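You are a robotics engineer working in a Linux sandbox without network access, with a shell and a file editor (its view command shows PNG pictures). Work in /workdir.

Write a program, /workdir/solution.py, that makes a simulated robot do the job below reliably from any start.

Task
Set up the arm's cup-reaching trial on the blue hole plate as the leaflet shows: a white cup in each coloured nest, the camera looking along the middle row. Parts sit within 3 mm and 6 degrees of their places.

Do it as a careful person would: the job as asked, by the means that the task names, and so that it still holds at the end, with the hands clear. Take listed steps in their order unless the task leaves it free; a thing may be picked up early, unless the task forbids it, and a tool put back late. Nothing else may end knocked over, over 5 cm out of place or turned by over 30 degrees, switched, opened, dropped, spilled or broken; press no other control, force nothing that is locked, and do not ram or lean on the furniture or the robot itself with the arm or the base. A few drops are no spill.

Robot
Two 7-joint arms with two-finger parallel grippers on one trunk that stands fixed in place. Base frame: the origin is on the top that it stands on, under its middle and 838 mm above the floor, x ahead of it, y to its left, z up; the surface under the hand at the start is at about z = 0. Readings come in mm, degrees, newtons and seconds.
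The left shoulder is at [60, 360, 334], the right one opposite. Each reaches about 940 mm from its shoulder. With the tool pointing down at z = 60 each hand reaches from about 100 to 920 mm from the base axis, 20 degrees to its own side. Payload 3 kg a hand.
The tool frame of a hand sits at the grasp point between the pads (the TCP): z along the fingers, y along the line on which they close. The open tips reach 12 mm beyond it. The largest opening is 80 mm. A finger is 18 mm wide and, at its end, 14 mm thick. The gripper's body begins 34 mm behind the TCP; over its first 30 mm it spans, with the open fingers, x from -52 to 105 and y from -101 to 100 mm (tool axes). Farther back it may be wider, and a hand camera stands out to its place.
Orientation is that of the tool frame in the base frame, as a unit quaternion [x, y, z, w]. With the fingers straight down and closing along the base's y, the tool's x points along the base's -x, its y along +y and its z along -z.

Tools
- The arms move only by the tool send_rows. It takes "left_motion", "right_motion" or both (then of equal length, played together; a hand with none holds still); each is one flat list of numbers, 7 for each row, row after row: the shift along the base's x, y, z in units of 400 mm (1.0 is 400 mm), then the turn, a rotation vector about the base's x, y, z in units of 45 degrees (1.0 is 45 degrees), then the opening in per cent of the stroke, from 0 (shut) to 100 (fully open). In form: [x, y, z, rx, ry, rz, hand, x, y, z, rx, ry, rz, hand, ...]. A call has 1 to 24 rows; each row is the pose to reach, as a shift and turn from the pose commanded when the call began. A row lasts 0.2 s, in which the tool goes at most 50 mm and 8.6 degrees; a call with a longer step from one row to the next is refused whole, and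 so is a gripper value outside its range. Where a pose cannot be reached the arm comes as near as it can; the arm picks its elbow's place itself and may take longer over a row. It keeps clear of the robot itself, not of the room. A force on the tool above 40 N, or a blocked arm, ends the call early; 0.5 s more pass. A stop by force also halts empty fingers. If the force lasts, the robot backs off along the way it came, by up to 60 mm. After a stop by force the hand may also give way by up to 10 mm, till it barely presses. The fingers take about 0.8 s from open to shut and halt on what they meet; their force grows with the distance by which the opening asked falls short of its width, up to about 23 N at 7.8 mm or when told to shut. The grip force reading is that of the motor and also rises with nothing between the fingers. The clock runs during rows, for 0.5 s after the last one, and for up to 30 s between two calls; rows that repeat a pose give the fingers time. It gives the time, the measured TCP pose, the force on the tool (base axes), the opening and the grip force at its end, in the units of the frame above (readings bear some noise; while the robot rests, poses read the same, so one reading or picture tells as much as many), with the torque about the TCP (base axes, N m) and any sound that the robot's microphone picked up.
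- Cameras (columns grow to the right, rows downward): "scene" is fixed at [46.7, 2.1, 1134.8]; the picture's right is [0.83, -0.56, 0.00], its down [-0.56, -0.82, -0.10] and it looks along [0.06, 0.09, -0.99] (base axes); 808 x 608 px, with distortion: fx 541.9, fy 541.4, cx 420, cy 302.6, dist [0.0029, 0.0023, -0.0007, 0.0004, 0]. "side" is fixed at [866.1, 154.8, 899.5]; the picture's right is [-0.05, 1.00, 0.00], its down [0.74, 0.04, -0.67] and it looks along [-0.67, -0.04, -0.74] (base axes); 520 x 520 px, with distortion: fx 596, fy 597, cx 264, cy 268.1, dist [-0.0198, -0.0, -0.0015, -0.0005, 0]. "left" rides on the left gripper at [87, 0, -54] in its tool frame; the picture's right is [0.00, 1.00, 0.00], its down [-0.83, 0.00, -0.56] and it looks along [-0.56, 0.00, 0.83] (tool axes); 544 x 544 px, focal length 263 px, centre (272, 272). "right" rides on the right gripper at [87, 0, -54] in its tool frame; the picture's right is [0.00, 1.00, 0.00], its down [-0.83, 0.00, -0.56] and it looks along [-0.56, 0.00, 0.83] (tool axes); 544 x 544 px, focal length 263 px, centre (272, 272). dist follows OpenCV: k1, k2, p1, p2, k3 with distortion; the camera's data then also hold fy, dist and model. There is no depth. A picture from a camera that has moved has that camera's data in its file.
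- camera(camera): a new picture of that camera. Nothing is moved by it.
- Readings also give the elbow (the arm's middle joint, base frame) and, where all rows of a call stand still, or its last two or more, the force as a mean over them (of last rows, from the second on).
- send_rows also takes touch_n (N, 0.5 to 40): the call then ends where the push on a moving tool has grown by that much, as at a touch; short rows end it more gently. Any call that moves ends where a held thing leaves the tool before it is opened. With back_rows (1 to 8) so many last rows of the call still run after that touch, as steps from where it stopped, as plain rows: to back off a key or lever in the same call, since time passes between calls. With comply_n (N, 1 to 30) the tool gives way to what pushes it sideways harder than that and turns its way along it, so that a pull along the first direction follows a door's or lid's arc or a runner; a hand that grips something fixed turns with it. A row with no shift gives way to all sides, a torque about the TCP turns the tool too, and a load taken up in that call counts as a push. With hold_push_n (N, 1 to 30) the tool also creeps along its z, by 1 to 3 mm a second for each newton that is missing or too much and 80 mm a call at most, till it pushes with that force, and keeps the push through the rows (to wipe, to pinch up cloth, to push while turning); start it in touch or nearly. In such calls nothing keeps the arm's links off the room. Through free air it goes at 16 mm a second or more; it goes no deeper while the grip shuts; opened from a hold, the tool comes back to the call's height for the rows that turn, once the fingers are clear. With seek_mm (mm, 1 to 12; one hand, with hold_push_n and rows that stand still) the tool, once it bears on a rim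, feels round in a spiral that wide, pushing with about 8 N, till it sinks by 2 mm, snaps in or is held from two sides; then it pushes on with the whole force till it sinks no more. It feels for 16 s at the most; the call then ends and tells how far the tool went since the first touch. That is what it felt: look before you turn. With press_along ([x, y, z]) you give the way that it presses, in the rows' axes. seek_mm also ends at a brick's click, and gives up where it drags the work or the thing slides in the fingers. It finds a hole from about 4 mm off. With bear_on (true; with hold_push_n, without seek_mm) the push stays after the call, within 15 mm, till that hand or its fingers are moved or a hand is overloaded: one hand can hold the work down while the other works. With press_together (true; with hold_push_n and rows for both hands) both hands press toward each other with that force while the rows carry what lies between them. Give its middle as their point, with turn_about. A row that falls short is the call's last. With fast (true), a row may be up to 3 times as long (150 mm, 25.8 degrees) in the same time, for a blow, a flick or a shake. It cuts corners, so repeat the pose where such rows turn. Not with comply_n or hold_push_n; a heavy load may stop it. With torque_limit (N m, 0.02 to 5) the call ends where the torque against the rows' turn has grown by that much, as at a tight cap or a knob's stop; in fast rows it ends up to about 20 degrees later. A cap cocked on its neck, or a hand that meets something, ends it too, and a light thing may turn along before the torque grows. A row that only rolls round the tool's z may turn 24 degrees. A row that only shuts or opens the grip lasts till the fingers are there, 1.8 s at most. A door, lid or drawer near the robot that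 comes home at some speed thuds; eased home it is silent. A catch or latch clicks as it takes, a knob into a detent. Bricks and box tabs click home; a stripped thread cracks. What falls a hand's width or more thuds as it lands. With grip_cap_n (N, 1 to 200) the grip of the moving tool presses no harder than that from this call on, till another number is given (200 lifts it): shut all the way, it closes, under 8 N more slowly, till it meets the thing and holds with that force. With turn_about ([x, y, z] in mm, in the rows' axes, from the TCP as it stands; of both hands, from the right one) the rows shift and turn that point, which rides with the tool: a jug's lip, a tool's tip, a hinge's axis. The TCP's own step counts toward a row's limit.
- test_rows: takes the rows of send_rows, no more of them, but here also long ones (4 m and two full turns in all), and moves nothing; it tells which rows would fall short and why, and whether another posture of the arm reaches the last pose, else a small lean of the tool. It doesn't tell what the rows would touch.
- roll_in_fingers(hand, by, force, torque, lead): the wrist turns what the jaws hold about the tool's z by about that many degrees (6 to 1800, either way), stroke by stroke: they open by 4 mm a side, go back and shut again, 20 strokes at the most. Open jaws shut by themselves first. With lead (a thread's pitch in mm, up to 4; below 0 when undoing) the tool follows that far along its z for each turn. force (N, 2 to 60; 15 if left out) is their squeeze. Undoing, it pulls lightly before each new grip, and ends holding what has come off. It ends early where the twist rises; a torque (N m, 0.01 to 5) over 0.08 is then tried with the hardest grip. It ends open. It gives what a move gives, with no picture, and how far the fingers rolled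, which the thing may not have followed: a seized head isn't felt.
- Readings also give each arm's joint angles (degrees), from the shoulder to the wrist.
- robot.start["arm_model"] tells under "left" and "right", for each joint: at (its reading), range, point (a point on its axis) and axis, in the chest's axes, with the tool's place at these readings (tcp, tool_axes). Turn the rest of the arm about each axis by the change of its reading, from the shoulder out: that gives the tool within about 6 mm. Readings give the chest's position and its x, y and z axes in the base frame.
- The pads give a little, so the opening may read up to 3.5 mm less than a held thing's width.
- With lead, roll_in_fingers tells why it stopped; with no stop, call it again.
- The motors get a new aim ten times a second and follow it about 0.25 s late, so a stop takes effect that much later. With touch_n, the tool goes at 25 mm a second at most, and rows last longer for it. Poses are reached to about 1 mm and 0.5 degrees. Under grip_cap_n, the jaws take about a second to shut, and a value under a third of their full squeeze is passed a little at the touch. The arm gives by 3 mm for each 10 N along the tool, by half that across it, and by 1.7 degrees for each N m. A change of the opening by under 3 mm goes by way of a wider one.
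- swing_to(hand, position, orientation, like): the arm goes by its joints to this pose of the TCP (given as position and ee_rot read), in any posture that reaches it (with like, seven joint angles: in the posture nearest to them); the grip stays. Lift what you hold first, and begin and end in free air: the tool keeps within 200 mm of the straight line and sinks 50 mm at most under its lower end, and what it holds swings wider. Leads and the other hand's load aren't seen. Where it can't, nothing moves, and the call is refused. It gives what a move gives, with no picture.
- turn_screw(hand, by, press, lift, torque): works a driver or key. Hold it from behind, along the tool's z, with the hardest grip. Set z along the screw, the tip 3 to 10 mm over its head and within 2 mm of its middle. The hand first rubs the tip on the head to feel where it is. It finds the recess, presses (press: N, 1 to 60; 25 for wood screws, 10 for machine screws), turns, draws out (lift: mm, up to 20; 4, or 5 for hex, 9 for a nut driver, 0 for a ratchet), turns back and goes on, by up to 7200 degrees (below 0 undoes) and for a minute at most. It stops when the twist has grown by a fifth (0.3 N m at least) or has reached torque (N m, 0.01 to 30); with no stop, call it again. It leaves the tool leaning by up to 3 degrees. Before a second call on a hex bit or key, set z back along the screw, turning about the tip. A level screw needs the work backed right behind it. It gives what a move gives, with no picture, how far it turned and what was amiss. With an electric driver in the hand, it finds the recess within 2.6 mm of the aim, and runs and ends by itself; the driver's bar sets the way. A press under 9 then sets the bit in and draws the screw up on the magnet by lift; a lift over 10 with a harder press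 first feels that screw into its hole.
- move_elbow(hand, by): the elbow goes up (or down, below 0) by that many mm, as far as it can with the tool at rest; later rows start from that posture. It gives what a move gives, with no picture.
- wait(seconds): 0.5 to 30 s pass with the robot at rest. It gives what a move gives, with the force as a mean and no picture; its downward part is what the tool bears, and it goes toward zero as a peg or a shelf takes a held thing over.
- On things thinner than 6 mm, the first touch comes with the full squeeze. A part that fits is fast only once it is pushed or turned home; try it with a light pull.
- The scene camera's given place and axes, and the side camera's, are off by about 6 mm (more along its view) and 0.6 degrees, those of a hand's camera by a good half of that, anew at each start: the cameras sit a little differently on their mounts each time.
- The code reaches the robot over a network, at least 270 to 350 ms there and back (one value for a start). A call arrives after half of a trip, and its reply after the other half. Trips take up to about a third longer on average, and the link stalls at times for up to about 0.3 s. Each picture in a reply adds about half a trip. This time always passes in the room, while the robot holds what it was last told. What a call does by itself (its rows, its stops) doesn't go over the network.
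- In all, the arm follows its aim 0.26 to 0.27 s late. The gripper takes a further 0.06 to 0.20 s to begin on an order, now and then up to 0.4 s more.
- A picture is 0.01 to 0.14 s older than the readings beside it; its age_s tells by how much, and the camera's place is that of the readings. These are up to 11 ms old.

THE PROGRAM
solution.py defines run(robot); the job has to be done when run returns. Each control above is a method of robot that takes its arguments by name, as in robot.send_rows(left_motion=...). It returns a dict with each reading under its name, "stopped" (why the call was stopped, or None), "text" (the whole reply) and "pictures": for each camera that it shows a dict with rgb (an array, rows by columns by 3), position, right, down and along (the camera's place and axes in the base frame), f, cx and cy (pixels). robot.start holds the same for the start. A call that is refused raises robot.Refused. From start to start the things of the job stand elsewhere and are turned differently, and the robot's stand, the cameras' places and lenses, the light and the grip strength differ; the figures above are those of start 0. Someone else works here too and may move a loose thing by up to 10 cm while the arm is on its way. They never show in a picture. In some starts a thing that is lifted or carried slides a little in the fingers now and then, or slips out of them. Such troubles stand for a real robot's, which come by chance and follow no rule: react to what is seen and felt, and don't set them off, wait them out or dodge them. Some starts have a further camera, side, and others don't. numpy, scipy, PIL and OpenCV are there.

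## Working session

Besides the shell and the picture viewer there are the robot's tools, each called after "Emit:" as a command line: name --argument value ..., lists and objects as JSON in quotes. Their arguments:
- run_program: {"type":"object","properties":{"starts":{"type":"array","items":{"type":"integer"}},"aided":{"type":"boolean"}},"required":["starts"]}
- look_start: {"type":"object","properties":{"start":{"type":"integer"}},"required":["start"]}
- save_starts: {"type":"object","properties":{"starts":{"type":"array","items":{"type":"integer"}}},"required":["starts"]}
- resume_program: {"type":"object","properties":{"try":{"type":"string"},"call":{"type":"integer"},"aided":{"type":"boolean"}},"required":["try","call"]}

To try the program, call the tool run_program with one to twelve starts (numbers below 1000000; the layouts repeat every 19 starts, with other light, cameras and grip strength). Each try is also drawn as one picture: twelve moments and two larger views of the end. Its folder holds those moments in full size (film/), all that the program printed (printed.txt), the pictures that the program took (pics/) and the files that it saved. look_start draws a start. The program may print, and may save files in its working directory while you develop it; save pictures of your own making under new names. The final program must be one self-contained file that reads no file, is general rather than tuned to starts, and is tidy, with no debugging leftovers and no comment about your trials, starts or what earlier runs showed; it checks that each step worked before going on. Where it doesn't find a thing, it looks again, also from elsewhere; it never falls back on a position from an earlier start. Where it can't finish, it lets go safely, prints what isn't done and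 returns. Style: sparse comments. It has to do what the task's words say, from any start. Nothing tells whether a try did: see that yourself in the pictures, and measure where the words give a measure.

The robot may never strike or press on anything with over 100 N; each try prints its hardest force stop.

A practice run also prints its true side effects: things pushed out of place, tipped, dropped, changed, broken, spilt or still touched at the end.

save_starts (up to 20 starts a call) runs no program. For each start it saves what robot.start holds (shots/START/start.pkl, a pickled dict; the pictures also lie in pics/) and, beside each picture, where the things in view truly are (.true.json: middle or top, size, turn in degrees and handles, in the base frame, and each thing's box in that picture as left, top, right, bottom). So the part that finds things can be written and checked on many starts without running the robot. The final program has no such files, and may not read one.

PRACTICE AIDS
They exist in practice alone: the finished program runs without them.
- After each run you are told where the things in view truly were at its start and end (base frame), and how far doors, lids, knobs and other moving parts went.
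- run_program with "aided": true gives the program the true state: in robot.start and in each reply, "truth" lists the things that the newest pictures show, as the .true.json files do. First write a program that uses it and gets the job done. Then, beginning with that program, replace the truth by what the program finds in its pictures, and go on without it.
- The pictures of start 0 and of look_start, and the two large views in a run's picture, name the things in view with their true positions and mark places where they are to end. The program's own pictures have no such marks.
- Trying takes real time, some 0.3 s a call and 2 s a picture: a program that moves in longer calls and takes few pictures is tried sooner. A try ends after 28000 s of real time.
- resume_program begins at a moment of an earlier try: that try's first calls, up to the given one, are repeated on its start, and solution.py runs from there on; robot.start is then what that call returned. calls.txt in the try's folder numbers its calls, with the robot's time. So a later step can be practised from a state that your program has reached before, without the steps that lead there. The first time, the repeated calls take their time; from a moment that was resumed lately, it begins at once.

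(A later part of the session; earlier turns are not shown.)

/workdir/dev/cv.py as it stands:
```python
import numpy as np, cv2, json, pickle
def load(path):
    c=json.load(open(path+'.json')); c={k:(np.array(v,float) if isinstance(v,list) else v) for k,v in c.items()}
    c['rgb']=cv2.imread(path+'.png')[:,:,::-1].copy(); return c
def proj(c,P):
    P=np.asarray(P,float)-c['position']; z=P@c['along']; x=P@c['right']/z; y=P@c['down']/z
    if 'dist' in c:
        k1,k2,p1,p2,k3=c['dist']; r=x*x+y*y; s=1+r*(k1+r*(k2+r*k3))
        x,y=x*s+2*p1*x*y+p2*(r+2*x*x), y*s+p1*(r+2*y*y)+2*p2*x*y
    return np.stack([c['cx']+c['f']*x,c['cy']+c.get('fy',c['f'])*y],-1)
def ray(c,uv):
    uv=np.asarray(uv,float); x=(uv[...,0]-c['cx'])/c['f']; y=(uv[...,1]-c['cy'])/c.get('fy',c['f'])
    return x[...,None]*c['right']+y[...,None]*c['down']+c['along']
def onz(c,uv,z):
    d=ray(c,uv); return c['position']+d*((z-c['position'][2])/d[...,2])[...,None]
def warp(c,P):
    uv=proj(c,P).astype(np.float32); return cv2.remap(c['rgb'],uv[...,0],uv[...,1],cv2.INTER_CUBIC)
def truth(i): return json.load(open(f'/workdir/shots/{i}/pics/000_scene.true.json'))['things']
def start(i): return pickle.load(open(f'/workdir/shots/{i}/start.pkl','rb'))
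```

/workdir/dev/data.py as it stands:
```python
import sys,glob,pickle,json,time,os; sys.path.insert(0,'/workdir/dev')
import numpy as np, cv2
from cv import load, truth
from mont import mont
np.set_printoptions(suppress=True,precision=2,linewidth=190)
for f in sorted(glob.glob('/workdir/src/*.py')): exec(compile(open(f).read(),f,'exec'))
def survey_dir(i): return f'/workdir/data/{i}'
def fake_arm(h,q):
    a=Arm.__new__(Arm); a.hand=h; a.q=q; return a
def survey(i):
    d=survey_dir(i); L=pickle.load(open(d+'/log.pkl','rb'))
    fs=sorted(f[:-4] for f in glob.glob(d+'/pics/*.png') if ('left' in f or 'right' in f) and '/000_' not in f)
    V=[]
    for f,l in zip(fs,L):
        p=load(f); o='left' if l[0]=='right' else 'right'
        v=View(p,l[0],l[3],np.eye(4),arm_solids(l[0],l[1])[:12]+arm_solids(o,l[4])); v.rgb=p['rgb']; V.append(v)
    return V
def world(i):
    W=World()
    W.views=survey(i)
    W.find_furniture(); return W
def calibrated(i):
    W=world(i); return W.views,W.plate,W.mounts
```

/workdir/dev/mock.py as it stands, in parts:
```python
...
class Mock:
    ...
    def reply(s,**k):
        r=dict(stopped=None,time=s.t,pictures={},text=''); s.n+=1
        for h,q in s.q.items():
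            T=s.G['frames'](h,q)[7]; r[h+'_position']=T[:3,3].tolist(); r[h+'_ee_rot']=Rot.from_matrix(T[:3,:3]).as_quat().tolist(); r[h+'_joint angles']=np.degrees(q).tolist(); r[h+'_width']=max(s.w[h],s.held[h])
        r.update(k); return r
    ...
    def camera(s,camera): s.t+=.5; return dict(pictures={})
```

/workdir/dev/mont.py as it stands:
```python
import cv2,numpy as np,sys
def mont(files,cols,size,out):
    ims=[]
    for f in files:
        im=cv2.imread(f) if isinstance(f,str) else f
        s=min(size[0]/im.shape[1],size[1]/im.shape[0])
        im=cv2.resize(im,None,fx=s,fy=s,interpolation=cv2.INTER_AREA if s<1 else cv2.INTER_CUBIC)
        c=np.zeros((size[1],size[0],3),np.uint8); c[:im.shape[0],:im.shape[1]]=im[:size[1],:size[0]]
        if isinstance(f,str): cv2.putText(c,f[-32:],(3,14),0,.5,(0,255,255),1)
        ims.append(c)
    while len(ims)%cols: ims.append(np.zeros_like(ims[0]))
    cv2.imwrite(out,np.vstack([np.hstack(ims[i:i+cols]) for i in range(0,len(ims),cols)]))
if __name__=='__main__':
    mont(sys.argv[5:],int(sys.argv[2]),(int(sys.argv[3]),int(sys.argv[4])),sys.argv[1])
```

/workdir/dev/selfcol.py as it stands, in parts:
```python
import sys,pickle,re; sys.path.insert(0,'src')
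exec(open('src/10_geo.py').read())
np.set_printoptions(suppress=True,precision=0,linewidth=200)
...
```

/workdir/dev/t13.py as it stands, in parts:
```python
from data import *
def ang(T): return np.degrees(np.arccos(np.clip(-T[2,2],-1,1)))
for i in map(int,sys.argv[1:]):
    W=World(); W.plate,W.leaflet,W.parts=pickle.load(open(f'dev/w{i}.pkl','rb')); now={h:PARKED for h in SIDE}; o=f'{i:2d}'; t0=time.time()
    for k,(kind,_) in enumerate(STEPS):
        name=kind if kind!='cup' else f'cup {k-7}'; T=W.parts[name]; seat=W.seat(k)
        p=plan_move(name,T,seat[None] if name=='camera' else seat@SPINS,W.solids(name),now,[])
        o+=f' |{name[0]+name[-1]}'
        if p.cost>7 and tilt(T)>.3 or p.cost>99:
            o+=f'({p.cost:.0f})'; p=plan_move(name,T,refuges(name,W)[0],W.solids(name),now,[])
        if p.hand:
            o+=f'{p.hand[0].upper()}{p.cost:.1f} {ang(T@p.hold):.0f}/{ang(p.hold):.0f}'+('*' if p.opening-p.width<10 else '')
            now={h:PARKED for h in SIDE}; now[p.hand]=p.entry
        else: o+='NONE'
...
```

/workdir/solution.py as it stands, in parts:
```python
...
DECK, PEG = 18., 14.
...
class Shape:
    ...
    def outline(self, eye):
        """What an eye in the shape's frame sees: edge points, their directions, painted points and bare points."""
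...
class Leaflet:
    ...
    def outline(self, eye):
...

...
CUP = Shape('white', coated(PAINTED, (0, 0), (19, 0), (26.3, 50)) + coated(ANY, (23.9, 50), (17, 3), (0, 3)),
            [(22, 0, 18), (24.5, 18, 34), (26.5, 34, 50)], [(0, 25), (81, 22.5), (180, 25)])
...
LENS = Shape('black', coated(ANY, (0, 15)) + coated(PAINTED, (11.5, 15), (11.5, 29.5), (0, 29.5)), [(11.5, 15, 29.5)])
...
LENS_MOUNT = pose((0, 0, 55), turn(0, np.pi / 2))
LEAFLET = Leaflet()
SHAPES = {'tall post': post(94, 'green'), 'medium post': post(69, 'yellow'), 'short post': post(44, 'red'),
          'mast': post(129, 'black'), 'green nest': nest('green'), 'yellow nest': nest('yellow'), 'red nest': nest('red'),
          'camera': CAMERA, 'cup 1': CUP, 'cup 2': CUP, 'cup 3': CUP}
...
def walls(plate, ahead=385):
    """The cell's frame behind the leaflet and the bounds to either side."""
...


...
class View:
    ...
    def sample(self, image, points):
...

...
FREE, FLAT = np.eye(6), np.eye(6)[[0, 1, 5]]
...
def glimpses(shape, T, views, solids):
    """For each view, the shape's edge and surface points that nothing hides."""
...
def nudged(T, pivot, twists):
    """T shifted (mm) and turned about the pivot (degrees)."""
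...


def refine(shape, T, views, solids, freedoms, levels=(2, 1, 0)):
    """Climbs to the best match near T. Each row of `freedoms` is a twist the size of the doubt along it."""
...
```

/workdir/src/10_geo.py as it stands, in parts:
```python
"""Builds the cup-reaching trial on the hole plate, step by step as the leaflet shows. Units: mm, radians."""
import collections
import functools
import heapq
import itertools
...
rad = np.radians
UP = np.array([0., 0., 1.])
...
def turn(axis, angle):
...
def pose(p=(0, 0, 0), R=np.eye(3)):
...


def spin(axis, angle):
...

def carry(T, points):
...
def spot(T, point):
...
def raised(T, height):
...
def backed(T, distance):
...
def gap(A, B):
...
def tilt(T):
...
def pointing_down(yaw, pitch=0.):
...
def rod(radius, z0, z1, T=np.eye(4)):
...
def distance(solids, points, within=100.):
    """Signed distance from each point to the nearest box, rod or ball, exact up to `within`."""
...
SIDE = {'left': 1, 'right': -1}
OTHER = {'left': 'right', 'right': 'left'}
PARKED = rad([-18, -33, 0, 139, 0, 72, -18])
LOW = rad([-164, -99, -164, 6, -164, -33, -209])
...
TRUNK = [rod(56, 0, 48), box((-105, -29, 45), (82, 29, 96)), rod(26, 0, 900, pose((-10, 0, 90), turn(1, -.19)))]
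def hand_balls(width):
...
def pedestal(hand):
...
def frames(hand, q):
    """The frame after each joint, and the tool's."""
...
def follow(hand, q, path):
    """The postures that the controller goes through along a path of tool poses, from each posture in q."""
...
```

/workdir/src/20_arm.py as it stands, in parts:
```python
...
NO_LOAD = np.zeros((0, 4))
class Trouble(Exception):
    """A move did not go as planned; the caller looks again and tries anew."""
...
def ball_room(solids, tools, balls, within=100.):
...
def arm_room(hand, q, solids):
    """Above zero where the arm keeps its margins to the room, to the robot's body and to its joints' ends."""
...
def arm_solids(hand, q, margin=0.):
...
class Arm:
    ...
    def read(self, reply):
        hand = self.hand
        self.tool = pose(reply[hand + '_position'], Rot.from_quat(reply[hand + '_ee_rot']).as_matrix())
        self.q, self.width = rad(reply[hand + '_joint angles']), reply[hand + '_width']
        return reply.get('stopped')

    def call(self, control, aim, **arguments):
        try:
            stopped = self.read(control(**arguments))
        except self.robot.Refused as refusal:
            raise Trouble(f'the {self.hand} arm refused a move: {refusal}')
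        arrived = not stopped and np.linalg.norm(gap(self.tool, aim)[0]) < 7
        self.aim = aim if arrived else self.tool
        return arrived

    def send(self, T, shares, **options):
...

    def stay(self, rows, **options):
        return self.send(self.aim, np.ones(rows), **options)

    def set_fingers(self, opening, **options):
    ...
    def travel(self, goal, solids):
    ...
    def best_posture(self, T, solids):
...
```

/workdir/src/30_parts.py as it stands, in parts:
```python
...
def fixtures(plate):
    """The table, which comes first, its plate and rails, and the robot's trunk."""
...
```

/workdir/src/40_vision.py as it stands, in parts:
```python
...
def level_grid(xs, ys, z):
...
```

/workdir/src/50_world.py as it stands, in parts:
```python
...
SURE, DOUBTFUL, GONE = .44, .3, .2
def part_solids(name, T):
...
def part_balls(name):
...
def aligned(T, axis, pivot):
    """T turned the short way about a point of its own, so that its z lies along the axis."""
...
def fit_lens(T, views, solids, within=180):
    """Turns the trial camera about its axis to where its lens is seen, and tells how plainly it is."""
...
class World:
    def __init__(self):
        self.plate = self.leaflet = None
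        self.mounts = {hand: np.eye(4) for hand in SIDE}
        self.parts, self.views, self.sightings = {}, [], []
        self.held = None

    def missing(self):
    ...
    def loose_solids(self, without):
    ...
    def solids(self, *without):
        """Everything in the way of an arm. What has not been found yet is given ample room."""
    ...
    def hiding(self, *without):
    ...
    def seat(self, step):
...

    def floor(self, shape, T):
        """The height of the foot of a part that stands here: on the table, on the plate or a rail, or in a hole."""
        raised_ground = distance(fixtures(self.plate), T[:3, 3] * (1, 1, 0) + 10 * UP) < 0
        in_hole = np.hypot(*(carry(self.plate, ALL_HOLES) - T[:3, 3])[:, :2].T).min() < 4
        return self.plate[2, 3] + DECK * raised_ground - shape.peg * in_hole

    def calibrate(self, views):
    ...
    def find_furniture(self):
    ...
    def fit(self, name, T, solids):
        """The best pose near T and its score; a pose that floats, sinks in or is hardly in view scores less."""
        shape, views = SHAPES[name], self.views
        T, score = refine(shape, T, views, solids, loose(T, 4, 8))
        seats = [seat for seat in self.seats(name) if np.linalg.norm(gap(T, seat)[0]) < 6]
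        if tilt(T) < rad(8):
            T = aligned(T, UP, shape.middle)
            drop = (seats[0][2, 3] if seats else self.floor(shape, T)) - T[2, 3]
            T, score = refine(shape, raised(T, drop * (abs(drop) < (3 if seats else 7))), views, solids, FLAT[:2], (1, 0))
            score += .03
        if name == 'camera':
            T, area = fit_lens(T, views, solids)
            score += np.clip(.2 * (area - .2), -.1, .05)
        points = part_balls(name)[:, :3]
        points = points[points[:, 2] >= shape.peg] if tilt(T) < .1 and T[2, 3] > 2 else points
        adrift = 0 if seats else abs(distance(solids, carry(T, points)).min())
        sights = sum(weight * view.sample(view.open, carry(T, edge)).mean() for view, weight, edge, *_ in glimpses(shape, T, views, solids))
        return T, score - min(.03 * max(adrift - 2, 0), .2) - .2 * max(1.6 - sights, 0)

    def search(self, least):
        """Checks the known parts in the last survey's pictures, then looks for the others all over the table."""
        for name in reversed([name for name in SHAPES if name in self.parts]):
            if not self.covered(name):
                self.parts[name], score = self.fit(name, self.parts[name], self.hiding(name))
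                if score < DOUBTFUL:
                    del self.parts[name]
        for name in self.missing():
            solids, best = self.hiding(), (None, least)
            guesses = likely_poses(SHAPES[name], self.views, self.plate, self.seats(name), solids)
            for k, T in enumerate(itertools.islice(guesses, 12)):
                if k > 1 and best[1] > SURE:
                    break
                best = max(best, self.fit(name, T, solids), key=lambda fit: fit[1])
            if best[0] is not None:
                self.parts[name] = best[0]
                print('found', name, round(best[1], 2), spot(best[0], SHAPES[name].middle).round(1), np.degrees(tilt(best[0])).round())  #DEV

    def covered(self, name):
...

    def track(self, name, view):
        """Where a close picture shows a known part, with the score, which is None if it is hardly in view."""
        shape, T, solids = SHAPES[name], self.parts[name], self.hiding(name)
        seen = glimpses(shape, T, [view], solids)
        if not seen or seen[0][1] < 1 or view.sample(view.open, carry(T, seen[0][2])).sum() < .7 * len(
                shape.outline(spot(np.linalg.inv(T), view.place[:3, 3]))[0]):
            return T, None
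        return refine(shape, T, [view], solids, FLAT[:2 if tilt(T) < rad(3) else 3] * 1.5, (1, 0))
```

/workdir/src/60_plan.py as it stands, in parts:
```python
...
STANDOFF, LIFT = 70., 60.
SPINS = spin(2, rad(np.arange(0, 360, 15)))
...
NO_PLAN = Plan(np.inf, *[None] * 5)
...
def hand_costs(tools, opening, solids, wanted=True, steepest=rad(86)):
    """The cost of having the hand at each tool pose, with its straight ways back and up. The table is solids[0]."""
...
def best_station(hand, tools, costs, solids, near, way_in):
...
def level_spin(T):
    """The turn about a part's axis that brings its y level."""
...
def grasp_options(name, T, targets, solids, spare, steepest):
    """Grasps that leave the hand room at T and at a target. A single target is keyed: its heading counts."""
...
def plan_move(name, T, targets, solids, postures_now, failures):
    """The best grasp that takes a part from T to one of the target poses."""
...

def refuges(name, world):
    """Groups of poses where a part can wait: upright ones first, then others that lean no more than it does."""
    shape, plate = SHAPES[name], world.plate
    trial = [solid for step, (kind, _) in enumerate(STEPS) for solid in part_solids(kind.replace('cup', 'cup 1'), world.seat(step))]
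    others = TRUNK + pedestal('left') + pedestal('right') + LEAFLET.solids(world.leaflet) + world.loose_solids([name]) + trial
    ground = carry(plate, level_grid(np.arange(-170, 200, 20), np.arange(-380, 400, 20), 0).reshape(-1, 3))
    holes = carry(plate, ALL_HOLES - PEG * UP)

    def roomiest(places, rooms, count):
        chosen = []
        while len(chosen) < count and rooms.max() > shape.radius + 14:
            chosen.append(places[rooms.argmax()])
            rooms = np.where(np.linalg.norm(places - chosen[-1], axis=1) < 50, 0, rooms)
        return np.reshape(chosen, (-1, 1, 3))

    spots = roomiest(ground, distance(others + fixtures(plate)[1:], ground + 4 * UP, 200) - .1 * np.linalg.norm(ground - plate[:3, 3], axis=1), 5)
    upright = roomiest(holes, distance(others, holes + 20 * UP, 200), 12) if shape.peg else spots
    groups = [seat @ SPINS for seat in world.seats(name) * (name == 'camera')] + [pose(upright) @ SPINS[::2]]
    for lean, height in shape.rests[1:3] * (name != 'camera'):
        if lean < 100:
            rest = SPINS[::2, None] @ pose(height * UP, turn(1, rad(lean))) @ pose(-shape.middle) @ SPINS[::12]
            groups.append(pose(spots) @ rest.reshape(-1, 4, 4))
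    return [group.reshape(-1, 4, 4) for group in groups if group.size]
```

```bash
cd /workdir; export OMP_NUM_THREADS=1 OPENBLAS_NUM_THREADS=1; python3 - <<'E'
s=open('src/60_plan.py').read()
s=s[:s.index("def refuges")]+'''def can_lift(name, T, solids):
    """Whether the hand has fair room to take a part straight up from where it is."""
    way = raised(T, np.arange(PEG + 2, 120, 8))
    return (ball_room(solids, way, part_balls(name)).min() > 1
            and any(grasp.cost < 5 for grasp in grasp_options(name, T, np.array([T, T]), solids, 14, rad(50))))


def roomiest(places, rooms, least, count):
    chosen = []
    while len(chosen) < count and rooms.max() > least:
        chosen.append(places[rooms.argmax()])
        rooms = np.where(np.linalg.norm(places - chosen[-1], axis=1) < 50, 0, rooms)
    return pose(np.reshape(chosen, (-1, 1, 3)))


def standing_places(name, world):
    """Upright poses well clear of the other parts and of the trial to be: in a spare hole, or for a cup on the table."""
    shape, others = SHAPES[name], world.clutter(name) + world.trial()
    places = carry(world.plate, ALL_HOLES - PEG * UP) if shape.peg else world.open_ground(shape.radius + 3)
    rooms = distance(others, places + 20 * UP, 130) - .05 * np.linalg.norm(places - world.plate[:3, 3], axis=1)
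    return (roomiest(places, rooms, shape.radius, 10) @ SPINS[::2]).reshape(-1, 4, 4)


def lying_places(name, world, for_long):
    """Pairs of poses, either side up, in which a part rests on its side in the open."""
    shape = SHAPES[name]
    lean, height = min(shape.rests, key=lambda rest: abs(rest[0] - 90))
    places = world.open_ground(np.hypot(shape.middle[2] * .7, shape.radius) + 3)
    rooms = distance(world.clutter(name) + world.trial() * for_long, places + 10 * UP, 170)
    rooms = rooms + places[:, 2] - .1 * np.linalg.norm(places - world.plate[:3, 3], axis=1)
    rest = pose(height * UP, turn(1, rad(lean))) @ pose(-shape.middle)
    sides = level_spin(rest) @ SPINS[::12]
    return [place[0] @ heading @ rest @ sides for place in roomiest(places, rooms, shape.middle[2] + 15, 4) for heading in SPINS[::3]]
'''
open('src/60_plan.py','w').write(s)
s=open('src/10_geo.py').read()
s=s.replace("PARKED = rad([-18, -33, 0, 139, 0, 72, -18])","PARKED = rad([-22, -33, 0, 118, 0, 95, -22])")
open('src/10_geo.py','w').write(s)
s=open('src/50_world.py').read()
s=s.replace('''    def floor(self, shape, T):''','''    def clutter(self, *without):
        return TRUNK + pedestal('left') + pedestal('right') + LEAFLET.solids(self.leaflet) + self.loose_solids(without)

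    def trial(self):
        return [rod(27, 0, 80, self.seat(step)) for step in range(len(STEPS))]

    def open_ground(self, radius):
        """Level places of this radius on the table and on the plate."""
        grid = level_grid(np.arange(-180, 200, 15), np.arange(-375, 380, 15), 0).reshape(-1, 3)
        on_plate = (np.abs(grid[:, :2]) < (80 - radius, 135 - radius)).all(1)
        on_table = distance(fixtures(np.eye(4))[1:3] + fixtures(np.eye(4))[-4:], grid) > radius
        return carry(self.plate, np.vstack([grid[on_plate] + DECK * UP, grid[on_table]]))

    def occupant(self, step):
        """The part that sits in this step's place as it should, or None."""
        for name, T in self.parts.items():
            shift, twist = gap(self.seat(step), T)
            if (name.startswith(STEPS[step][0]) and np.linalg.norm(shift) < 2.6 and tilt(T) < rad(4)
                    and (name != 'camera' or abs(twist[2]) < rad(3))):
                return name

    def unplaced(self):
        placed = [self.occupant(step) for step in range(len(STEPS))]
        return [name for name in self.parts if name not in placed and not self.covered(name)]

    def floor(self, shape, T):''')
open('src/50_world.py','w').write(s)
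E
cat > dev/t15.py <<'E'
from data import *
def ang(T): return np.degrees(np.arccos(np.clip(-T[2,2],-1,1))).round()
print(frames('left',PARKED)[7][:3,3])
for a in sys.argv[1:]:
    i,k=map(int,a.split(':')); W=World(); W.plate,W.leaflet,W.parts=pickle.load(open(f'dev/w{i}.pkl','rb'))
    for j in range(k): W.parts[STEPS[j][0]]=W.seat(j)
    name=STEPS[k][0]; T=W.parts[name]; S=W.solids(name); now={h:PARKED for h in SIDE}; print(a,name); t0=time.time()
    if name=='camera':
        for tg in (W.seat(k)[None],W.seat(k)@SPINS): p=plan_move(name,T,tg,S,now,[]); print(p[:2],p.hand and (ang(T@p.hold),ang(p.hold)))
        continue
    for pair in lying_places(name,W,False)[:16]:
        p=plan_move(name,pair[0],W.seat(k)@SPINS,S,now,[]); q=plan_move(name,T,pair,S,now,[])
        print('  ',spot(pair[0],SHAPES[name].middle).round(),pair[0][:2,2].round(1),round(p.cost,1),p.hand,p.hand and (ang(pair[0]@p.hold),ang(p.hold)),round(q.cost,1),round(time.time()-t0))
E
python3 dev/t15.py 13:0 10:2 16:7 11:7 15:7 17:7| sed 's/np.float64//g'
```

```text
[394.19 495.02 552.61]
13:0 tall post
   [325. -50.  31.] [1. 0.] 6.4 right ((30.0), (60.0)) 3.2 5
   [325. -50.  31.] [0.7 0.7] 6.2 right ((40.0), (50.0)) 3.0 8
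   [325. -50.  31.] [0. 1.] 6.3 right ((40.0), (50.0)) 2.7 11
   [325. -50.  31.] [-0.7  0.7] 6.8 right ((40.0), (50.0)) 2.5 15
   [325. -50.  31.] [-1.  0.] 7.7 left ((30.0), (60.0)) 2.5 18
   [325. -50.  31.] [-0.7 -0.7] 9.3 right ((20.0), (70.0)) 2.6 20
   [325. -50.  31.] [-0. -1.] 6.7 left ((40.0), (50.0)) 2.8 23
   [325. -50.  31.] [ 0.7 -0.7] 6.5 right ((30.0), (60.0)) 3.1 27
   [310.  10.  31.] [1. 0.] 6.3 right ((30.0), (60.0)) 3.3 30
   [310.  10.  31.] [0.7 0.7] 6.2 right ((40.0), (50.0)) 3.0 31
   [310.  10.  31.] [0. 1.] 6.3 right ((40.0), (50.0)) 2.8 35
   [310.  10.  31.] [-0.7  0.7] 6.7 right ((40.0), (50.0)) 2.5 38
   [310.  10.  31.] [-1.  0.] 7.0 right ((30.0), (60.0)) 2.5 42
   [310.  10.  31.] [-0.7 -0.7] 6.9 right ((10.0), (80.0)) 2.6 46
   [310.  10.  31.] [-0. -1.] 6.6 left ((50.0), (40.0)) 2.8 50
   [310.  10.  31.] [ 0.7 -0.7] 6.4 right ((30.0), (60.0)) 3.0 54
10:2 short post
   [ 310. -365.   13.] [1. 0.] 7.1 right ((50.0), (40.0)) 3.2 1
   [ 310. -365.   13.] [0.7 0.7] inf None None 4.3 2
   [ 310. -365.   13.] [0. 1.] inf None None 3.2 3
   [ 310. -365.   13.] [-0.7  0.7] inf None None 2.7 3
   [ 310. -365.   13.] [-1.  0.] inf None None 2.7 4
   [ 310. -365.   13.] [-0.7 -0.7] inf None None 2.8 5
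   [ 310. -365.   13.] [-0. -1.] 7.9 right ((50.0), (40.0)) 2.8 6
   [ 310. -365.   13.] [ 0.7 -0.7] 7.3 right ((50.0), (40.0)) 3.0 7
   [ 280. -305.   13.] [1. 0.] 7.8 right ((30.0), (60.0)) 3.2 8
   [ 280. -305.   13.] [0.7 0.7] inf None None 3.9 9
   [ 280. -305.   13.] [0. 1.] inf None None 2.9 10
   [ 280. -305.   13.] [-0.7  0.7] inf None None 2.6 10
   [ 280. -305.   13.] [-1.  0.] inf None None 2.6 11
   [ 280. -305.   13.] [-0.7 -0.7] inf None None 2.6 11
   [ 280. -305.   13.] [-0. -1.] inf None None 2.7 12
   [ 280. -305.   13.] [ 0.7 -0.7] 7.4 right ((50.0), (40.0)) 2.9 13
16:7 camera
(inf, None) None
(inf, None) None
11:7 camera
(inf, None) None
((6.70727066781773), 'right') ((31.0), (60.0))
15:7 camera
((10.387511244014767), 'left') ((11.0), (80.0))
((7.666501439696461), 'left') ((19.0), (80.0))
17:7 camera
((7.949011577254232), 'left') ((10.0), (80.0))
((6.705037337544779), 'left') ((10.0), (80.0))
```

```bash
cd /workdir; export OMP_NUM_THREADS=1 OPENBLAS_NUM_THREADS=1; python3 - <<'E'
s=open('src/60_plan.py').read()
s=s[:s.index("def lying_places")]+'''def lying_places(name, world, T, for_long):
    """Targets in which a part rests on its side in the open; the trial camera keeps its lens as it is in T."""
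    shape = SHAPES[name]
    lean, height = min(shape.rests, key=lambda rest: abs(rest[0] - 90))
    rest, rolls = pose(height * UP, turn(1, rad(lean))) @ pose(-shape.middle), SPINS[::12]
    if name == 'camera':
        rest, rolls = rest @ level_spin(rest) @ level_spin(T).T, SPINS[:1]
        rest = raised(rest, -carry(rest, part_balls(name)[:, :3])[:, 2].min())
    places = world.open_ground(np.hypot(shape.middle[2] * .7, shape.radius) + 3)
    rooms = distance(world.clutter(name) + world.trial() * for_long, places + 10 * UP, 170)
    rooms = rooms + places[:, 2] - .1 * np.linalg.norm(places - world.plate[:3, 3], axis=1)
    return [place[0] @ SPINS[(3 * k + j) % 24] @ rest @ rolls for k in (0, 2, 6, 4, 1, 7, 3, 5)
            for j, place in enumerate(roomiest(places, rooms, shape.middle[2] + 15, 4))]
'''
s=s.replace("rooms = np.where(np.linalg.norm(places - chosen[-1], axis=1) < 50, 0, rooms)","rooms = np.where(np.linalg.norm(places - chosen[-1], axis=1) < apart, 0, rooms)").replace("def roomiest(places, rooms, least, count):","def roomiest(places, rooms, least, count, apart):").replace("shape.radius, 10) @","shape.radius, 10, 50) @").replace("+ 15, 4))]","+ 15, 4, 110))]")
open('src/60_plan.py','w').write(s)

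s=open('src/20_arm.py').read()
s=s.replace('''    def stay(self, rows, **options):''','''    def settle(self, T, within):
        """Takes out what is left of the aiming error, in small steps."""
        for _ in range(3):
            shift = gap(self.tool, T)[0]
            if np.linalg.norm(shift) < within or not self.send(pose(shift) @ self.aim, [1], touch_n=4):
                break

    def stay(self, rows, **options):''')
s=s.replace('''        self.aim = aim if arrived else self.tool
''','''        self.aim = aim if arrived else self.tool
        print(f"  {self.t:.0f}s {self.hand} {control.__name__} {[k for k in arguments if 'motion' not in k and k not in ('hand', 'position', 'orientation', 'like')]} at {self.tool[:3, 3].round(1)} off {gap(aim, self.tool)[0].round(1)} {np.degrees(np.linalg.norm(gap(aim, self.tool)[1])):.1f} w {self.width} F {self.F} {stopped and stopped[:60] or ''}")  #DEV
''')
s=s.replace('''        return reply.get('stopped')''','''        self.t, self.F = reply['time'], reply.get(hand + '_contact_force')  #DEV
        return reply.get('stopped')''')
open('src/20_arm.py','w').write(s)

s=open('src/50_world.py').read()
s=s.replace('''            if not self.covered(name):
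                self.parts[name], score = self.fit(name, self.parts[name], self.hiding(name))
                if score < DOUBTFUL:
                    del self.parts[name]
''','''            if not self.covered(name):
                T, score = self.fit(name, self.parts[name], self.hiding(name))
                shift, twist = gap(T @ pose(SHAPES[name].middle), self.parts[name] @ pose(SHAPES[name].middle))
                print('again', name, round(score, 2), shift.round(1), np.degrees(twist).round())  #DEV
                if score < DOUBTFUL:
                    del self.parts[name]
                elif np.linalg.norm(shift) > 3 or np.linalg.norm(twist[:2]) > rad(6) or name == 'camera' and abs(twist[2]) > rad(4):
                    self.parts[name] = T
''')
s=s.replace('''        self.held = None
''','''        self.held, self.mirages = None, []
''')
s=s.replace('''        return T, score - min(.03 * max(adrift - 2, 0), .2) - .2 * max(1.6 - sights, 0)''','''        mirages = sum(other is shape and np.linalg.norm(spot(T, shape.middle) - place) < 15 for other, place in self.mirages)
        return T, score - min(.03 * max(adrift - 2, 0), .2) - .2 * max(1.6 - sights, 0) - .05 * mirages''')
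s+='''
    def lose(self, name):
        self.mirages.append((SHAPES[name], spot(self.parts.pop(name), SHAPES[name].middle)))


def fit_in_hand(name, tool, grip, view, solids):
    """The held part's pose in the tool's frame, where it may have slid or turned between the pads; and the score."""
    shape, T = SHAPES[name], tool @ grip
    x, y, z = tool[:3, :3].T
    swing = np.r_[np.cross(y, spot(T, shape.middle) - tool[:3, 3]) * rad(1), y]
    freedoms = np.array([np.r_[x, 0, 0, 0], np.r_[z, 0, 0, 0], swing])
    fit = refine(shape, T, [view], solids, freedoms * [[1.5], [1.5], [2]], (1, 0))
    if fit[1] < SURE:
        starts = [nudged(T, spot(T, shape.middle), angle * swing + np.r_[-slide * UP, 0, 0, 0])
                  for angle, slide in ((0, 5), (0, 12), (15, 0), (-15, 0))]
        wider = max((refine(shape, start, [view], solids, freedoms * [[4], [4], [8]]) for start in starts), key=lambda f: f[1])
        fit = wider if wider[1] > fit[1] + .04 else fit
    return np.linalg.inv(tool) @ fit[0], fit[1]
'''
open('src/50_world.py','w').write(s)
E
cat > src/70_job.py <<'E'


# ---------------------------------------------------------------- the job

SURVEY = {'right': [(355, -135, 180), (370, -270, 100), (265, -135, 60), (220, 45, 0)],
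          'left': [(355, 90, 180), (400, 270, -150), (355, 440, -120), (265, 270, -90), (260, 150, -10)]}
MOST_MOVES = 45


class Stuck(Exception):
    """The job cannot be finished."""


class Job:
    def __init__(self, robot):
        self.robot, self.world = robot, World()
        self.arms = {hand: Arm(robot, hand) for hand in SIDE}
        self.arm, self.rng = self.arms['right'], np.random.default_rng(0)
        self.grip = self.plan = self.source = None
        self.failures, self.camera_views = [], []
        self.unsure = True

    # ---- getting about

    def obstacles(self, arm):
        other = self.arms[OTHER[arm.hand]]
        return self.world.solids() + arm_solids(other.hand, other.q, 12)

    def rise(self, arm, height):
        """Lifts the tool straight up toward this height, as far as the arm goes freely."""
        path = raised(arm.tool, np.arange(15., height - arm.tool[2, 3] + 15, 15))
        if len(path):
            free = arm_room(arm.hand, follow(arm.hand, arm.q[None], path)[0], walls(self.world.plate) if self.world.plate is not None else []) > -12
            if free[0]:
                arm.slide(path[free.cumprod().sum() - 1], 25)

    def park(self, arm):
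        if np.abs(arm.q - PARKED).max() > .1:
            arm.travel(PARKED, self.obstacles(arm))

    def use(self, hand):
        self.park(self.arms[OTHER[hand]])
        self.arm = self.arms[hand]
        return self.arm

    # ---- looking

    def picture(self, arm):
        other, world = self.arms[OTHER[arm.hand]], self.world
        view = View(self.robot.camera(camera=arm.hand)['pictures'][arm.hand], arm.hand, arm.width, world.mounts[arm.hand],
                    arm_solids(arm.hand, arm.q)[:12] + arm_solids(other.hand, other.q))
        if world.plate is not None:
            world.calibrate([view])
        self.camera_views = self.camera_views[-11:] + [view]
        DEV_LOG(self, arm, view)  #DEV
        return view

    def sweep(self, round_number):
        """Takes pictures from all over the table; each later round takes them from other places."""
        views = []
        for hand in sorted(SIDE, key=lambda hand: hand != self.arm.hand):
            arm = self.use(hand)
            for x, y, yaw in SURVEY[hand]:
                solids = self.obstacles(arm)
                for doubt in (round_number > 0, 1, 1, 1):
                    shift = doubt * self.rng.uniform(-1, 1, 3) * (60, 60, 50)
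                    low = 50 * doubt * (self.world.leaflet is not None)
                    T = pose((x + shift[0], y + shift[1], 302 - low), pointing_down(rad(yaw + shift[2]), rad(-17)))
                    q = arm.best_posture(T, solids) if ball_room(solids, T, hand_balls(80)) > 15 else None
                    if q is not None:
                        break
                try:
                    if q is not None:
                        arm.travel(q, solids)
                        views.append(self.picture(arm))
                except Trouble as trouble:
                    print(trouble)
        return views

    def survey(self):
        """Finds the plate, the leaflet's stand and every part."""
        world, world.views = self.world, []
        if self.arm.opening < 70:
            self.arm.set_fingers(80)
        for round_number in range(4):
            world.views = world.views[-9:] + self.sweep(round_number)
            world.find_furniture()
            if world.plate is not None and world.leaflet is not None:
                world.search(DOUBTFUL)
                if not world.missing():
                    self.unsure = False
                    return
        raise Stuck('I cannot find ' + ('the plate' if world.plate is None else ', '.join(world.missing()) or 'the leaflet'))

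    def check(self, name, arm):
        """Takes a close picture, to place this part exactly and to see that those around it are still there."""
        view, world, gone = self.picture(arm), self.world, []
        for other in [other for other in world.parts if not world.covered(other)]:
            T, score = world.track(other, view, other == name)
            if score is not None: print('   track', other, round(score, 2), gap(world.parts[other], T)[0].round(1), '<--' * (other == name))  #DEV
            if score is not None and score < (DOUBTFUL if other == name else GONE):
                gone.append(other)
            elif other == name:
                world.parts[name] = T
        if gone:
            self.camera_views = [view]
            for other in gone:
                world.lose(other)
            raise Trouble(f'not where expected: {", ".join(gone)}')
        if name == 'camera':
            world.parts[name], area = fit_lens(world.parts[name], self.camera_views, world.hiding(name), 25)
            print('   lens', area, np.degrees(np.arctan2(world.parts[name][1, 0], world.parts[name][0, 0])))  #DEV

    def check_lens(self):
        """Looks at the trial camera from in front of its lens."""
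        arm, T = self.arm, self.world.parts['camera']
        front = np.arctan2(T[1, 1], T[0, 1])
        yaws, pitches, backs = np.array(list(itertools.product(rad(np.arange(-60, 61, 15)), rad([0, 15, 30]), (60, 90)))).T
        tools = pose(spot(T, (0, 0, 55)), pointing_down(front + yaws, pitches)) @ pose(np.outer(-backs, UP))
        solids = self.world.solids()
        costs = hand_costs(tools, arm.opening, solids) + yaws ** 2 - 2 * pitches
        for hand in (arm.hand, OTHER[arm.hand]):
            _, k, _ = best_station(hand, tools, costs, solids, self.arms[hand].q, backed)
            if k is not None:
                arm = self.use(hand)
                arm.travel(arm.best_posture(tools[k], self.obstacles(arm)), self.obstacles(arm))
                self.camera_views = []
                self.world.parts['camera'] = fit_lens(T, [self.picture(arm)], self.world.hiding('camera'))[0]
                print('   lens check', np.degrees(gap(self.world.plate, self.world.parts['camera'])[1]))  #DEV
                return

    # ---- taking and setting down

    def holding(self):
        return self.world.held is not None and abs(self.arm.width - self.plan.width + 1) < 5

    def take(self, name, plan):
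        world, arm, self.plan = self.world, self.use(plan.hand), plan
        self.failures.append((plan.hand, world.parts[name] @ plan.hold))
        arm.travel(plan.entry, self.obstacles(arm))
        arm.set_fingers(plan.opening)
        expected = world.parts[name]
        self.check(name, arm)
        T = world.parts[name]
        tool = aligned(expected, T[:3, 2], np.zeros(3))
        tool = pose(T[:3, 3], tool[:3, :3]) @ plan.hold
        if name == 'camera' and ball_room(LENS.solids(T @ LENS_MOUNT), tool, hand_balls(plan.width)) < 1:
            raise Trouble('the lens is in the way of the fingers')
        self.unsure = True
        arm.slide(tool, touch_n=4)
        if np.linalg.norm(gap(arm.tool, tool)[0]) > 5:
            arm.slide(backed(tool, STANDOFF))
            raise Trouble(f'the hand met something on its way to the {name}')
        arm.settle(tool, 1.3)
        arm.set_fingers(0, grip_cap_n=14 if SHAPES[name] is CUP else 200)
        world.held, self.source = name, world.parts.pop(name)
        self.grip = squared(np.linalg.inv(arm.tool) @ T, name == 'camera')
        if not self.holding():
            arm.set_fingers(plan.opening)
            arm.slide(backed(tool, STANDOFF))
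            raise Trouble(f'the fingers did not close on the {name} as they should')
        balls = part_balls(name)
        arm.load = np.c_[carry(self.grip, balls[:, :3]), balls[:, 3] + 1]
        if not arm.slide(raised(tool, LIFT), 10) or not self.holding():
            raise Trouble(f'the {name} did not come up')
        self.failures.pop()

    def hover(self, targets):
        """Carries the held part over the best of the targets, and returns that one."""
        arm, world = self.arm, self.world
        tools = targets @ np.linalg.inv(self.grip)
        costs = hand_costs(tools, self.plan.opening - 2, world.solids())
        costs += [sum(2 * np.exp(-3 * np.sum(gap(tool, other)[1] ** 2)) for _, other in self.failures) for tool in tools]
        _, k, q = best_station(arm.hand, tools, costs, world.solids(), arm.q, raised)
        if k is None:
            return None
        arm.travel(q, self.obstacles(arm))
        if not self.holding():
            raise Trouble(f'the {world.held} slipped out')
        grip, score = fit_in_hand(world.held, arm.tool, self.grip, self.picture(arm), world.hiding())
        print('   in hand', round(score, 2), gap(self.grip, grip)[0].round(1), np.degrees(gap(self.grip, grip)[1]).round(1))  #DEV
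        if score > DOUBTFUL:
            self.grip = grip
        return targets[k]

    def lower(self, target):
        """Sets the held part down at the target, and tells how far short of it the part stays."""
        arm, name = self.arm, self.world.held
        tool = target @ np.linalg.inv(self.grip)
        socket = SHAPES[name].peg * (tilt(target) < .1)
        over = raised(tool, (socket or 9 * (target[2, 3] > 30)) + 4)
        if arm.slide(over, touch_n=4):
            arm.settle(over, .8)
        if not self.holding():
            raise Trouble(f'the {name} slipped out')
        arm.stay(8, hold_push_n=8 if socket else 4, press_along=[0, 0, -1])
        if socket and arm.tool[2, 3] - tool[2, 3] > 3:
            arm.stay(4, hold_push_n=12, seek_mm=4, press_along=[0, 0, -1])
        arm.aim = arm.tool
        print('   lowered', gap(tool, arm.tool)[0].round(1))  #DEV
        return gap(tool, arm.tool)[0]

    def release(self):
        arm, world = self.arm, self.world
        name, T = world.held, arm.tool @ self.grip
        arm.set_fingers(self.plan.opening, grip_cap_n=200)
        world.held, arm.load, world.parts[name] = None, NO_LOAD, T
        self.camera_views = [] if name == 'camera' else self.camera_views
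        if not arm.slide(backed(arm.tool, STANDOFF), 14):
            raise Trouble(f'the hand met something as it left the {name}')
        return name

    def put(self, targets):
        """Puts the held part at one of the targets. False if it is still in the hand."""
        for _ in range(3):
            target = self.hover(targets)
            if target is None:
                return False
            miss = self.lower(target)
            if not self.holding():
                raise Trouble(f'the {self.world.held} slipped out')
            if miss[2] < 3.5:
                name = self.release()
                self.world.parts[name] = target
                self.check(name, self.arm)
                self.unsure = False
                return True
            self.failures.append((self.arm.hand, self.arm.tool))
            self.arm.slide(raised(self.arm.tool, 40), 10)
        return False

    def put_anywhere(self):
        world, name = self.world, self.world.held
        for targets in [standing_places(name, world), self.source[None]] + lying_places(name, world, self.source, True):
            if len(targets) and self.put(targets):
                return
        raise Stuck(f'I find no place for the {name}')

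    # ---- deciding

    def plan_for(self, name, targets, T=None, without=()):
        T = self.world.parts[name] if T is None else T
        if not len(targets):
            return NO_PLAN
        return plan_move(name, T, targets, self.world.solids(name, *without), {hand: arm.q for hand, arm in self.arms.items()}, self.failures)

    def way_aside(self, name):
        world = self.world
        for targets in [standing_places(name, world)] + lying_places(name, world, world.parts[name], True)[:8]:
            plan = self.plan_for(name, targets)
            if plan.hand:
                return name, plan, targets

    def way_home(self, name, step):
        """The next move that brings the part nearer to its place: straight there, or to where it is better to grasp."""
        world, seat = self.world, self.world.seat(step)
        goals = [seat[None], seat @ SPINS] if name == 'camera' else [seat @ SPINS]

        def straight(T):
            best = NO_PLAN, None
            for k, goal in enumerate(goals):
                if best[0].cost > 5:
                    plan = self.plan_for(name, goal, T)
                    best = min(best, (plan._replace(cost=plan.cost + 1.5 * k), goal), key=lambda way: way[0].cost)
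            return best

        T = world.parts[name]
        best = straight(T)
        bar = best[0].cost - 2
        for targets in lying_places(name, world, T, False) if tilt(T) > rad(45) else []:
            if bar < 7.5:
                break
            onward = straight(targets[0])[0].cost
            plan = self.plan_for(name, targets) if onward < bar else NO_PLAN
            if plan.hand:
                best, bar = (plan, targets), onward - .5
        return (name, *best) if best[0].hand else None

    def neighbours(self, name, points, reach):
        world = self.world
        apart = {other: min(np.hypot(*(spot(world.parts[other], SHAPES[other].middle) - point)[:2]) for point in points)
                 for other in world.unplaced() if other != name}
        return sorted((other for other in apart if apart[other] < reach), key=apart.get)

    def in_the_way(self, name, step):
        """A loose part that blocks this step's place, or that the step would shut in."""
        world, seat = self.world, self.world.seat(step)
        for other in self.neighbours(name, [seat[:3, 3]], 110):
            T, solids = world.parts[other], world.solids(name, other)
            if ball_room(part_solids(other, T), raised(seat, np.arange(0, 100, 8)), part_balls(name)).min() < 2.5:
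                return other
            if not can_lift(other, T, solids + part_solids(name, seat)) and can_lift(other, T, solids):
                return other

    def part_for(self, step):
        names = [name for name in self.world.unplaced() if name.startswith(STEPS[step][0])]
        if not names:
            raise Stuck(f'the {STEPS[step][0]} is out of place under another part')
        return min(names, key=lambda name: np.linalg.norm(gap(self.world.parts[name], self.world.seat(step))[0]))

    def next_move(self, steps):
        step = steps[0]
        name = self.part_for(step)
        other = self.in_the_way(name, step)
        for twin in steps[1:]:
            if other and name.endswith('nest') and other == STEPS[twin][0] and other.endswith('nest'):
                step, name = twin, other
                other = self.in_the_way(name, step)
        move = other and self.way_aside(other) or self.way_home(name, step)
        if move:
            return move
        near = self.neighbours(name, [self.world.parts[name][:3, 3], self.world.seat(step)[:3, 3]], 170)
        near.sort(key=lambda other: self.plan_for(name, self.world.seat(step) @ SPINS, without=[other]).cost)
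        for other in near[:1] + [name] + near[1:]:
            move = self.way_aside(other)
            if move:
                return move
        raise Stuck(f'I find no way to grasp the {name}')

    def steps_left(self):
        return [step for step in range(len(STEPS)) if self.world.plate is None or not self.world.occupant(step)]

    def recover(self):
        """After trouble: keeps what is still held, and draws the hand up out of the parts."""
        arm, world = self.arm, self.world
        if world.held and not self.holding():
            world.held, arm.load, self.unsure = None, NO_LOAD, True
            arm.set_fingers(self.plan.opening, grip_cap_n=200)
        self.unsure |= bool(world.missing())
        self.rise(arm, 200 + 60 * bool(world.held))

    def build(self):
        for arm in self.arms.values():
            self.rise(arm, 330)
            if arm.tool[0, 3] > 520:
                arm.slide(pose((500, arm.tool[1, 3], 350), arm.tool[:3, :3]))
        inspected, targets = False, ()
        for _ in range(MOST_MOVES):
            try:
                if not self.world.held:
                    if self.unsure or not (self.steps_left() or inspected):
                        self.survey()
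                        inspected = True
                    if not self.steps_left():
                        return
                    name, plan, targets = self.next_move(self.steps_left())
                    print('MOVE', name, plan.hand, round(plan.cost, 1), 'to', targets[0, :3, 3].round(), len(targets), 'hold', plan.hold[:3, 3].round(), np.degrees(np.arccos(np.clip(-plan.hold[2, 2], -1, 1))).round(), 'open', plan.opening)  #DEV
                    inspected = False
                    self.take(name, plan)
                name = self.world.held
                if not self.put(targets):
                    self.put_anywhere()
                if name == 'camera' and tilt(self.world.parts[name]) < .1:
                    self.check_lens()
            except Trouble as trouble:
                print(trouble)
                self.recover()
        raise Stuck('too many moves went wrong')

    def let_go(self):
        """Sets down whatever is still held, and takes both hands out of the way."""
        for action in (self.put_anywhere, self.set_down_here):
            with contextlib.suppress(Trouble, Stuck):
                if self.holding():
                    action()
        for arm in sorted(self.arms.values(), key=lambda arm: arm is not self.arm):
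            with contextlib.suppress(Trouble):
                self.rise(arm, 220)
                self.park(arm)

    def set_down_here(self):
        self.arm.slide(raised(self.arm.tool, -self.arm.tool[2, 3]), touch_n=3)
        self.release()


def squared(grip, keep_heading):
    """A part's pose in the tool's frame, once the pads have centred it between them."""
    pivot = np.array([0, 0, -grip[:3, 3] @ grip[:3, 2]])
    grip = aligned(grip, grip[:3, 2] * (1, 0, 1), pivot)
    grip[1, 3] = 0
    return grip if keep_heading else grip @ spin(2, -np.arctan2(grip[1, 0], grip[1, 1]))


def run(robot):
    job = Job(robot)
    try:
        job.build()
    except (Stuck, Trouble) as reason:
        print(f'Giving up: {reason}.')
        print('Not done:', ', '.join(STEPS[step][0] for step in job.steps_left()) or 'the last check')
    else:
        print('The trial is set up.')
    finally:
        job.let_go()
        DEV_SAVE(job)  #DEV
E
python3 - <<'E'
s=open('/workdir/src/10_geo.py').read()
s=s.replace("import collections\n","import collections\nimport contextlib\n")
open('/workdir/src/10_geo.py','w').write(s)
s=open('/workdir/src/50_world.py').read()
old=s[s.index("    def track("):s.index("    def lose(")]
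new='''    def track(self, name, view, must_see):
        """Where a close picture shows a known part, with the score, which is None if it is hardly in view."""
        shape, T, solids = SHAPES[name], self.parts[name], self.hiding(name)
        seen = glimpses(shape, T, [view], solids)
        whole = len(shape.outline(spot(np.linalg.inv(T), view.place[:3, 3]))[0])
        share = sum(weight * view.sample(view.open, carry(T, edge)).sum() for _, weight, edge, *_ in seen) / whole
        if share < (.25 if must_see else .7):
            return T, None
        return refine(shape, T, [view], solids, FLAT[:2 if tilt(T) < rad(3) else 3] * 1.5, (1, 0))

'''
s=s.replace(old,new)
open('/workdir/src/50_world.py','w').write(s)
E
cat > dev/devlog.py <<'E'

np.set_printoptions(suppress=True, precision=2, linewidth=200)
_LOG = []
def DEV_LOG(job, arm, view):
    import copy
    w = job.world
    _LOG.append(dict(hand=arm.hand, q=arm.q, tool=arm.tool, width=arm.width, other_q=job.arms[OTHER[arm.hand]].q, mount=w.mounts[arm.hand], plate=w.plate,
                     leaflet=w.leaflet, parts=dict(w.parts), held=w.held, grip=job.grip, t=arm.t))
    print('   picture', len(_LOG) - 1, None if w.plate is None else w.plate[:3, 3].round(2), w.mounts[arm.hand][:3, 3].round(1))
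def DEV_SAVE(job):
    import pickle, time
    pickle.dump(_LOG, open('log.pkl', 'wb')); print('cpu', time.process_time())
E
cat > dev/build.sh <<'E'
#!/bin/bash
# build.sh dev|final
cd /workdir
if [ "$1" = final ]; then cat src/*.py | grep -v '#DEV$' > solution.py; else cat src/*.py dev/devlog.py > solution.py; fi
python3 -c "import ast;ast.parse(open('/workdir/solution.py').read())" && wc -l solution.py
E
chmod +x dev/build.sh; dev/build.sh dev
```

```text
1617 solution.py
```

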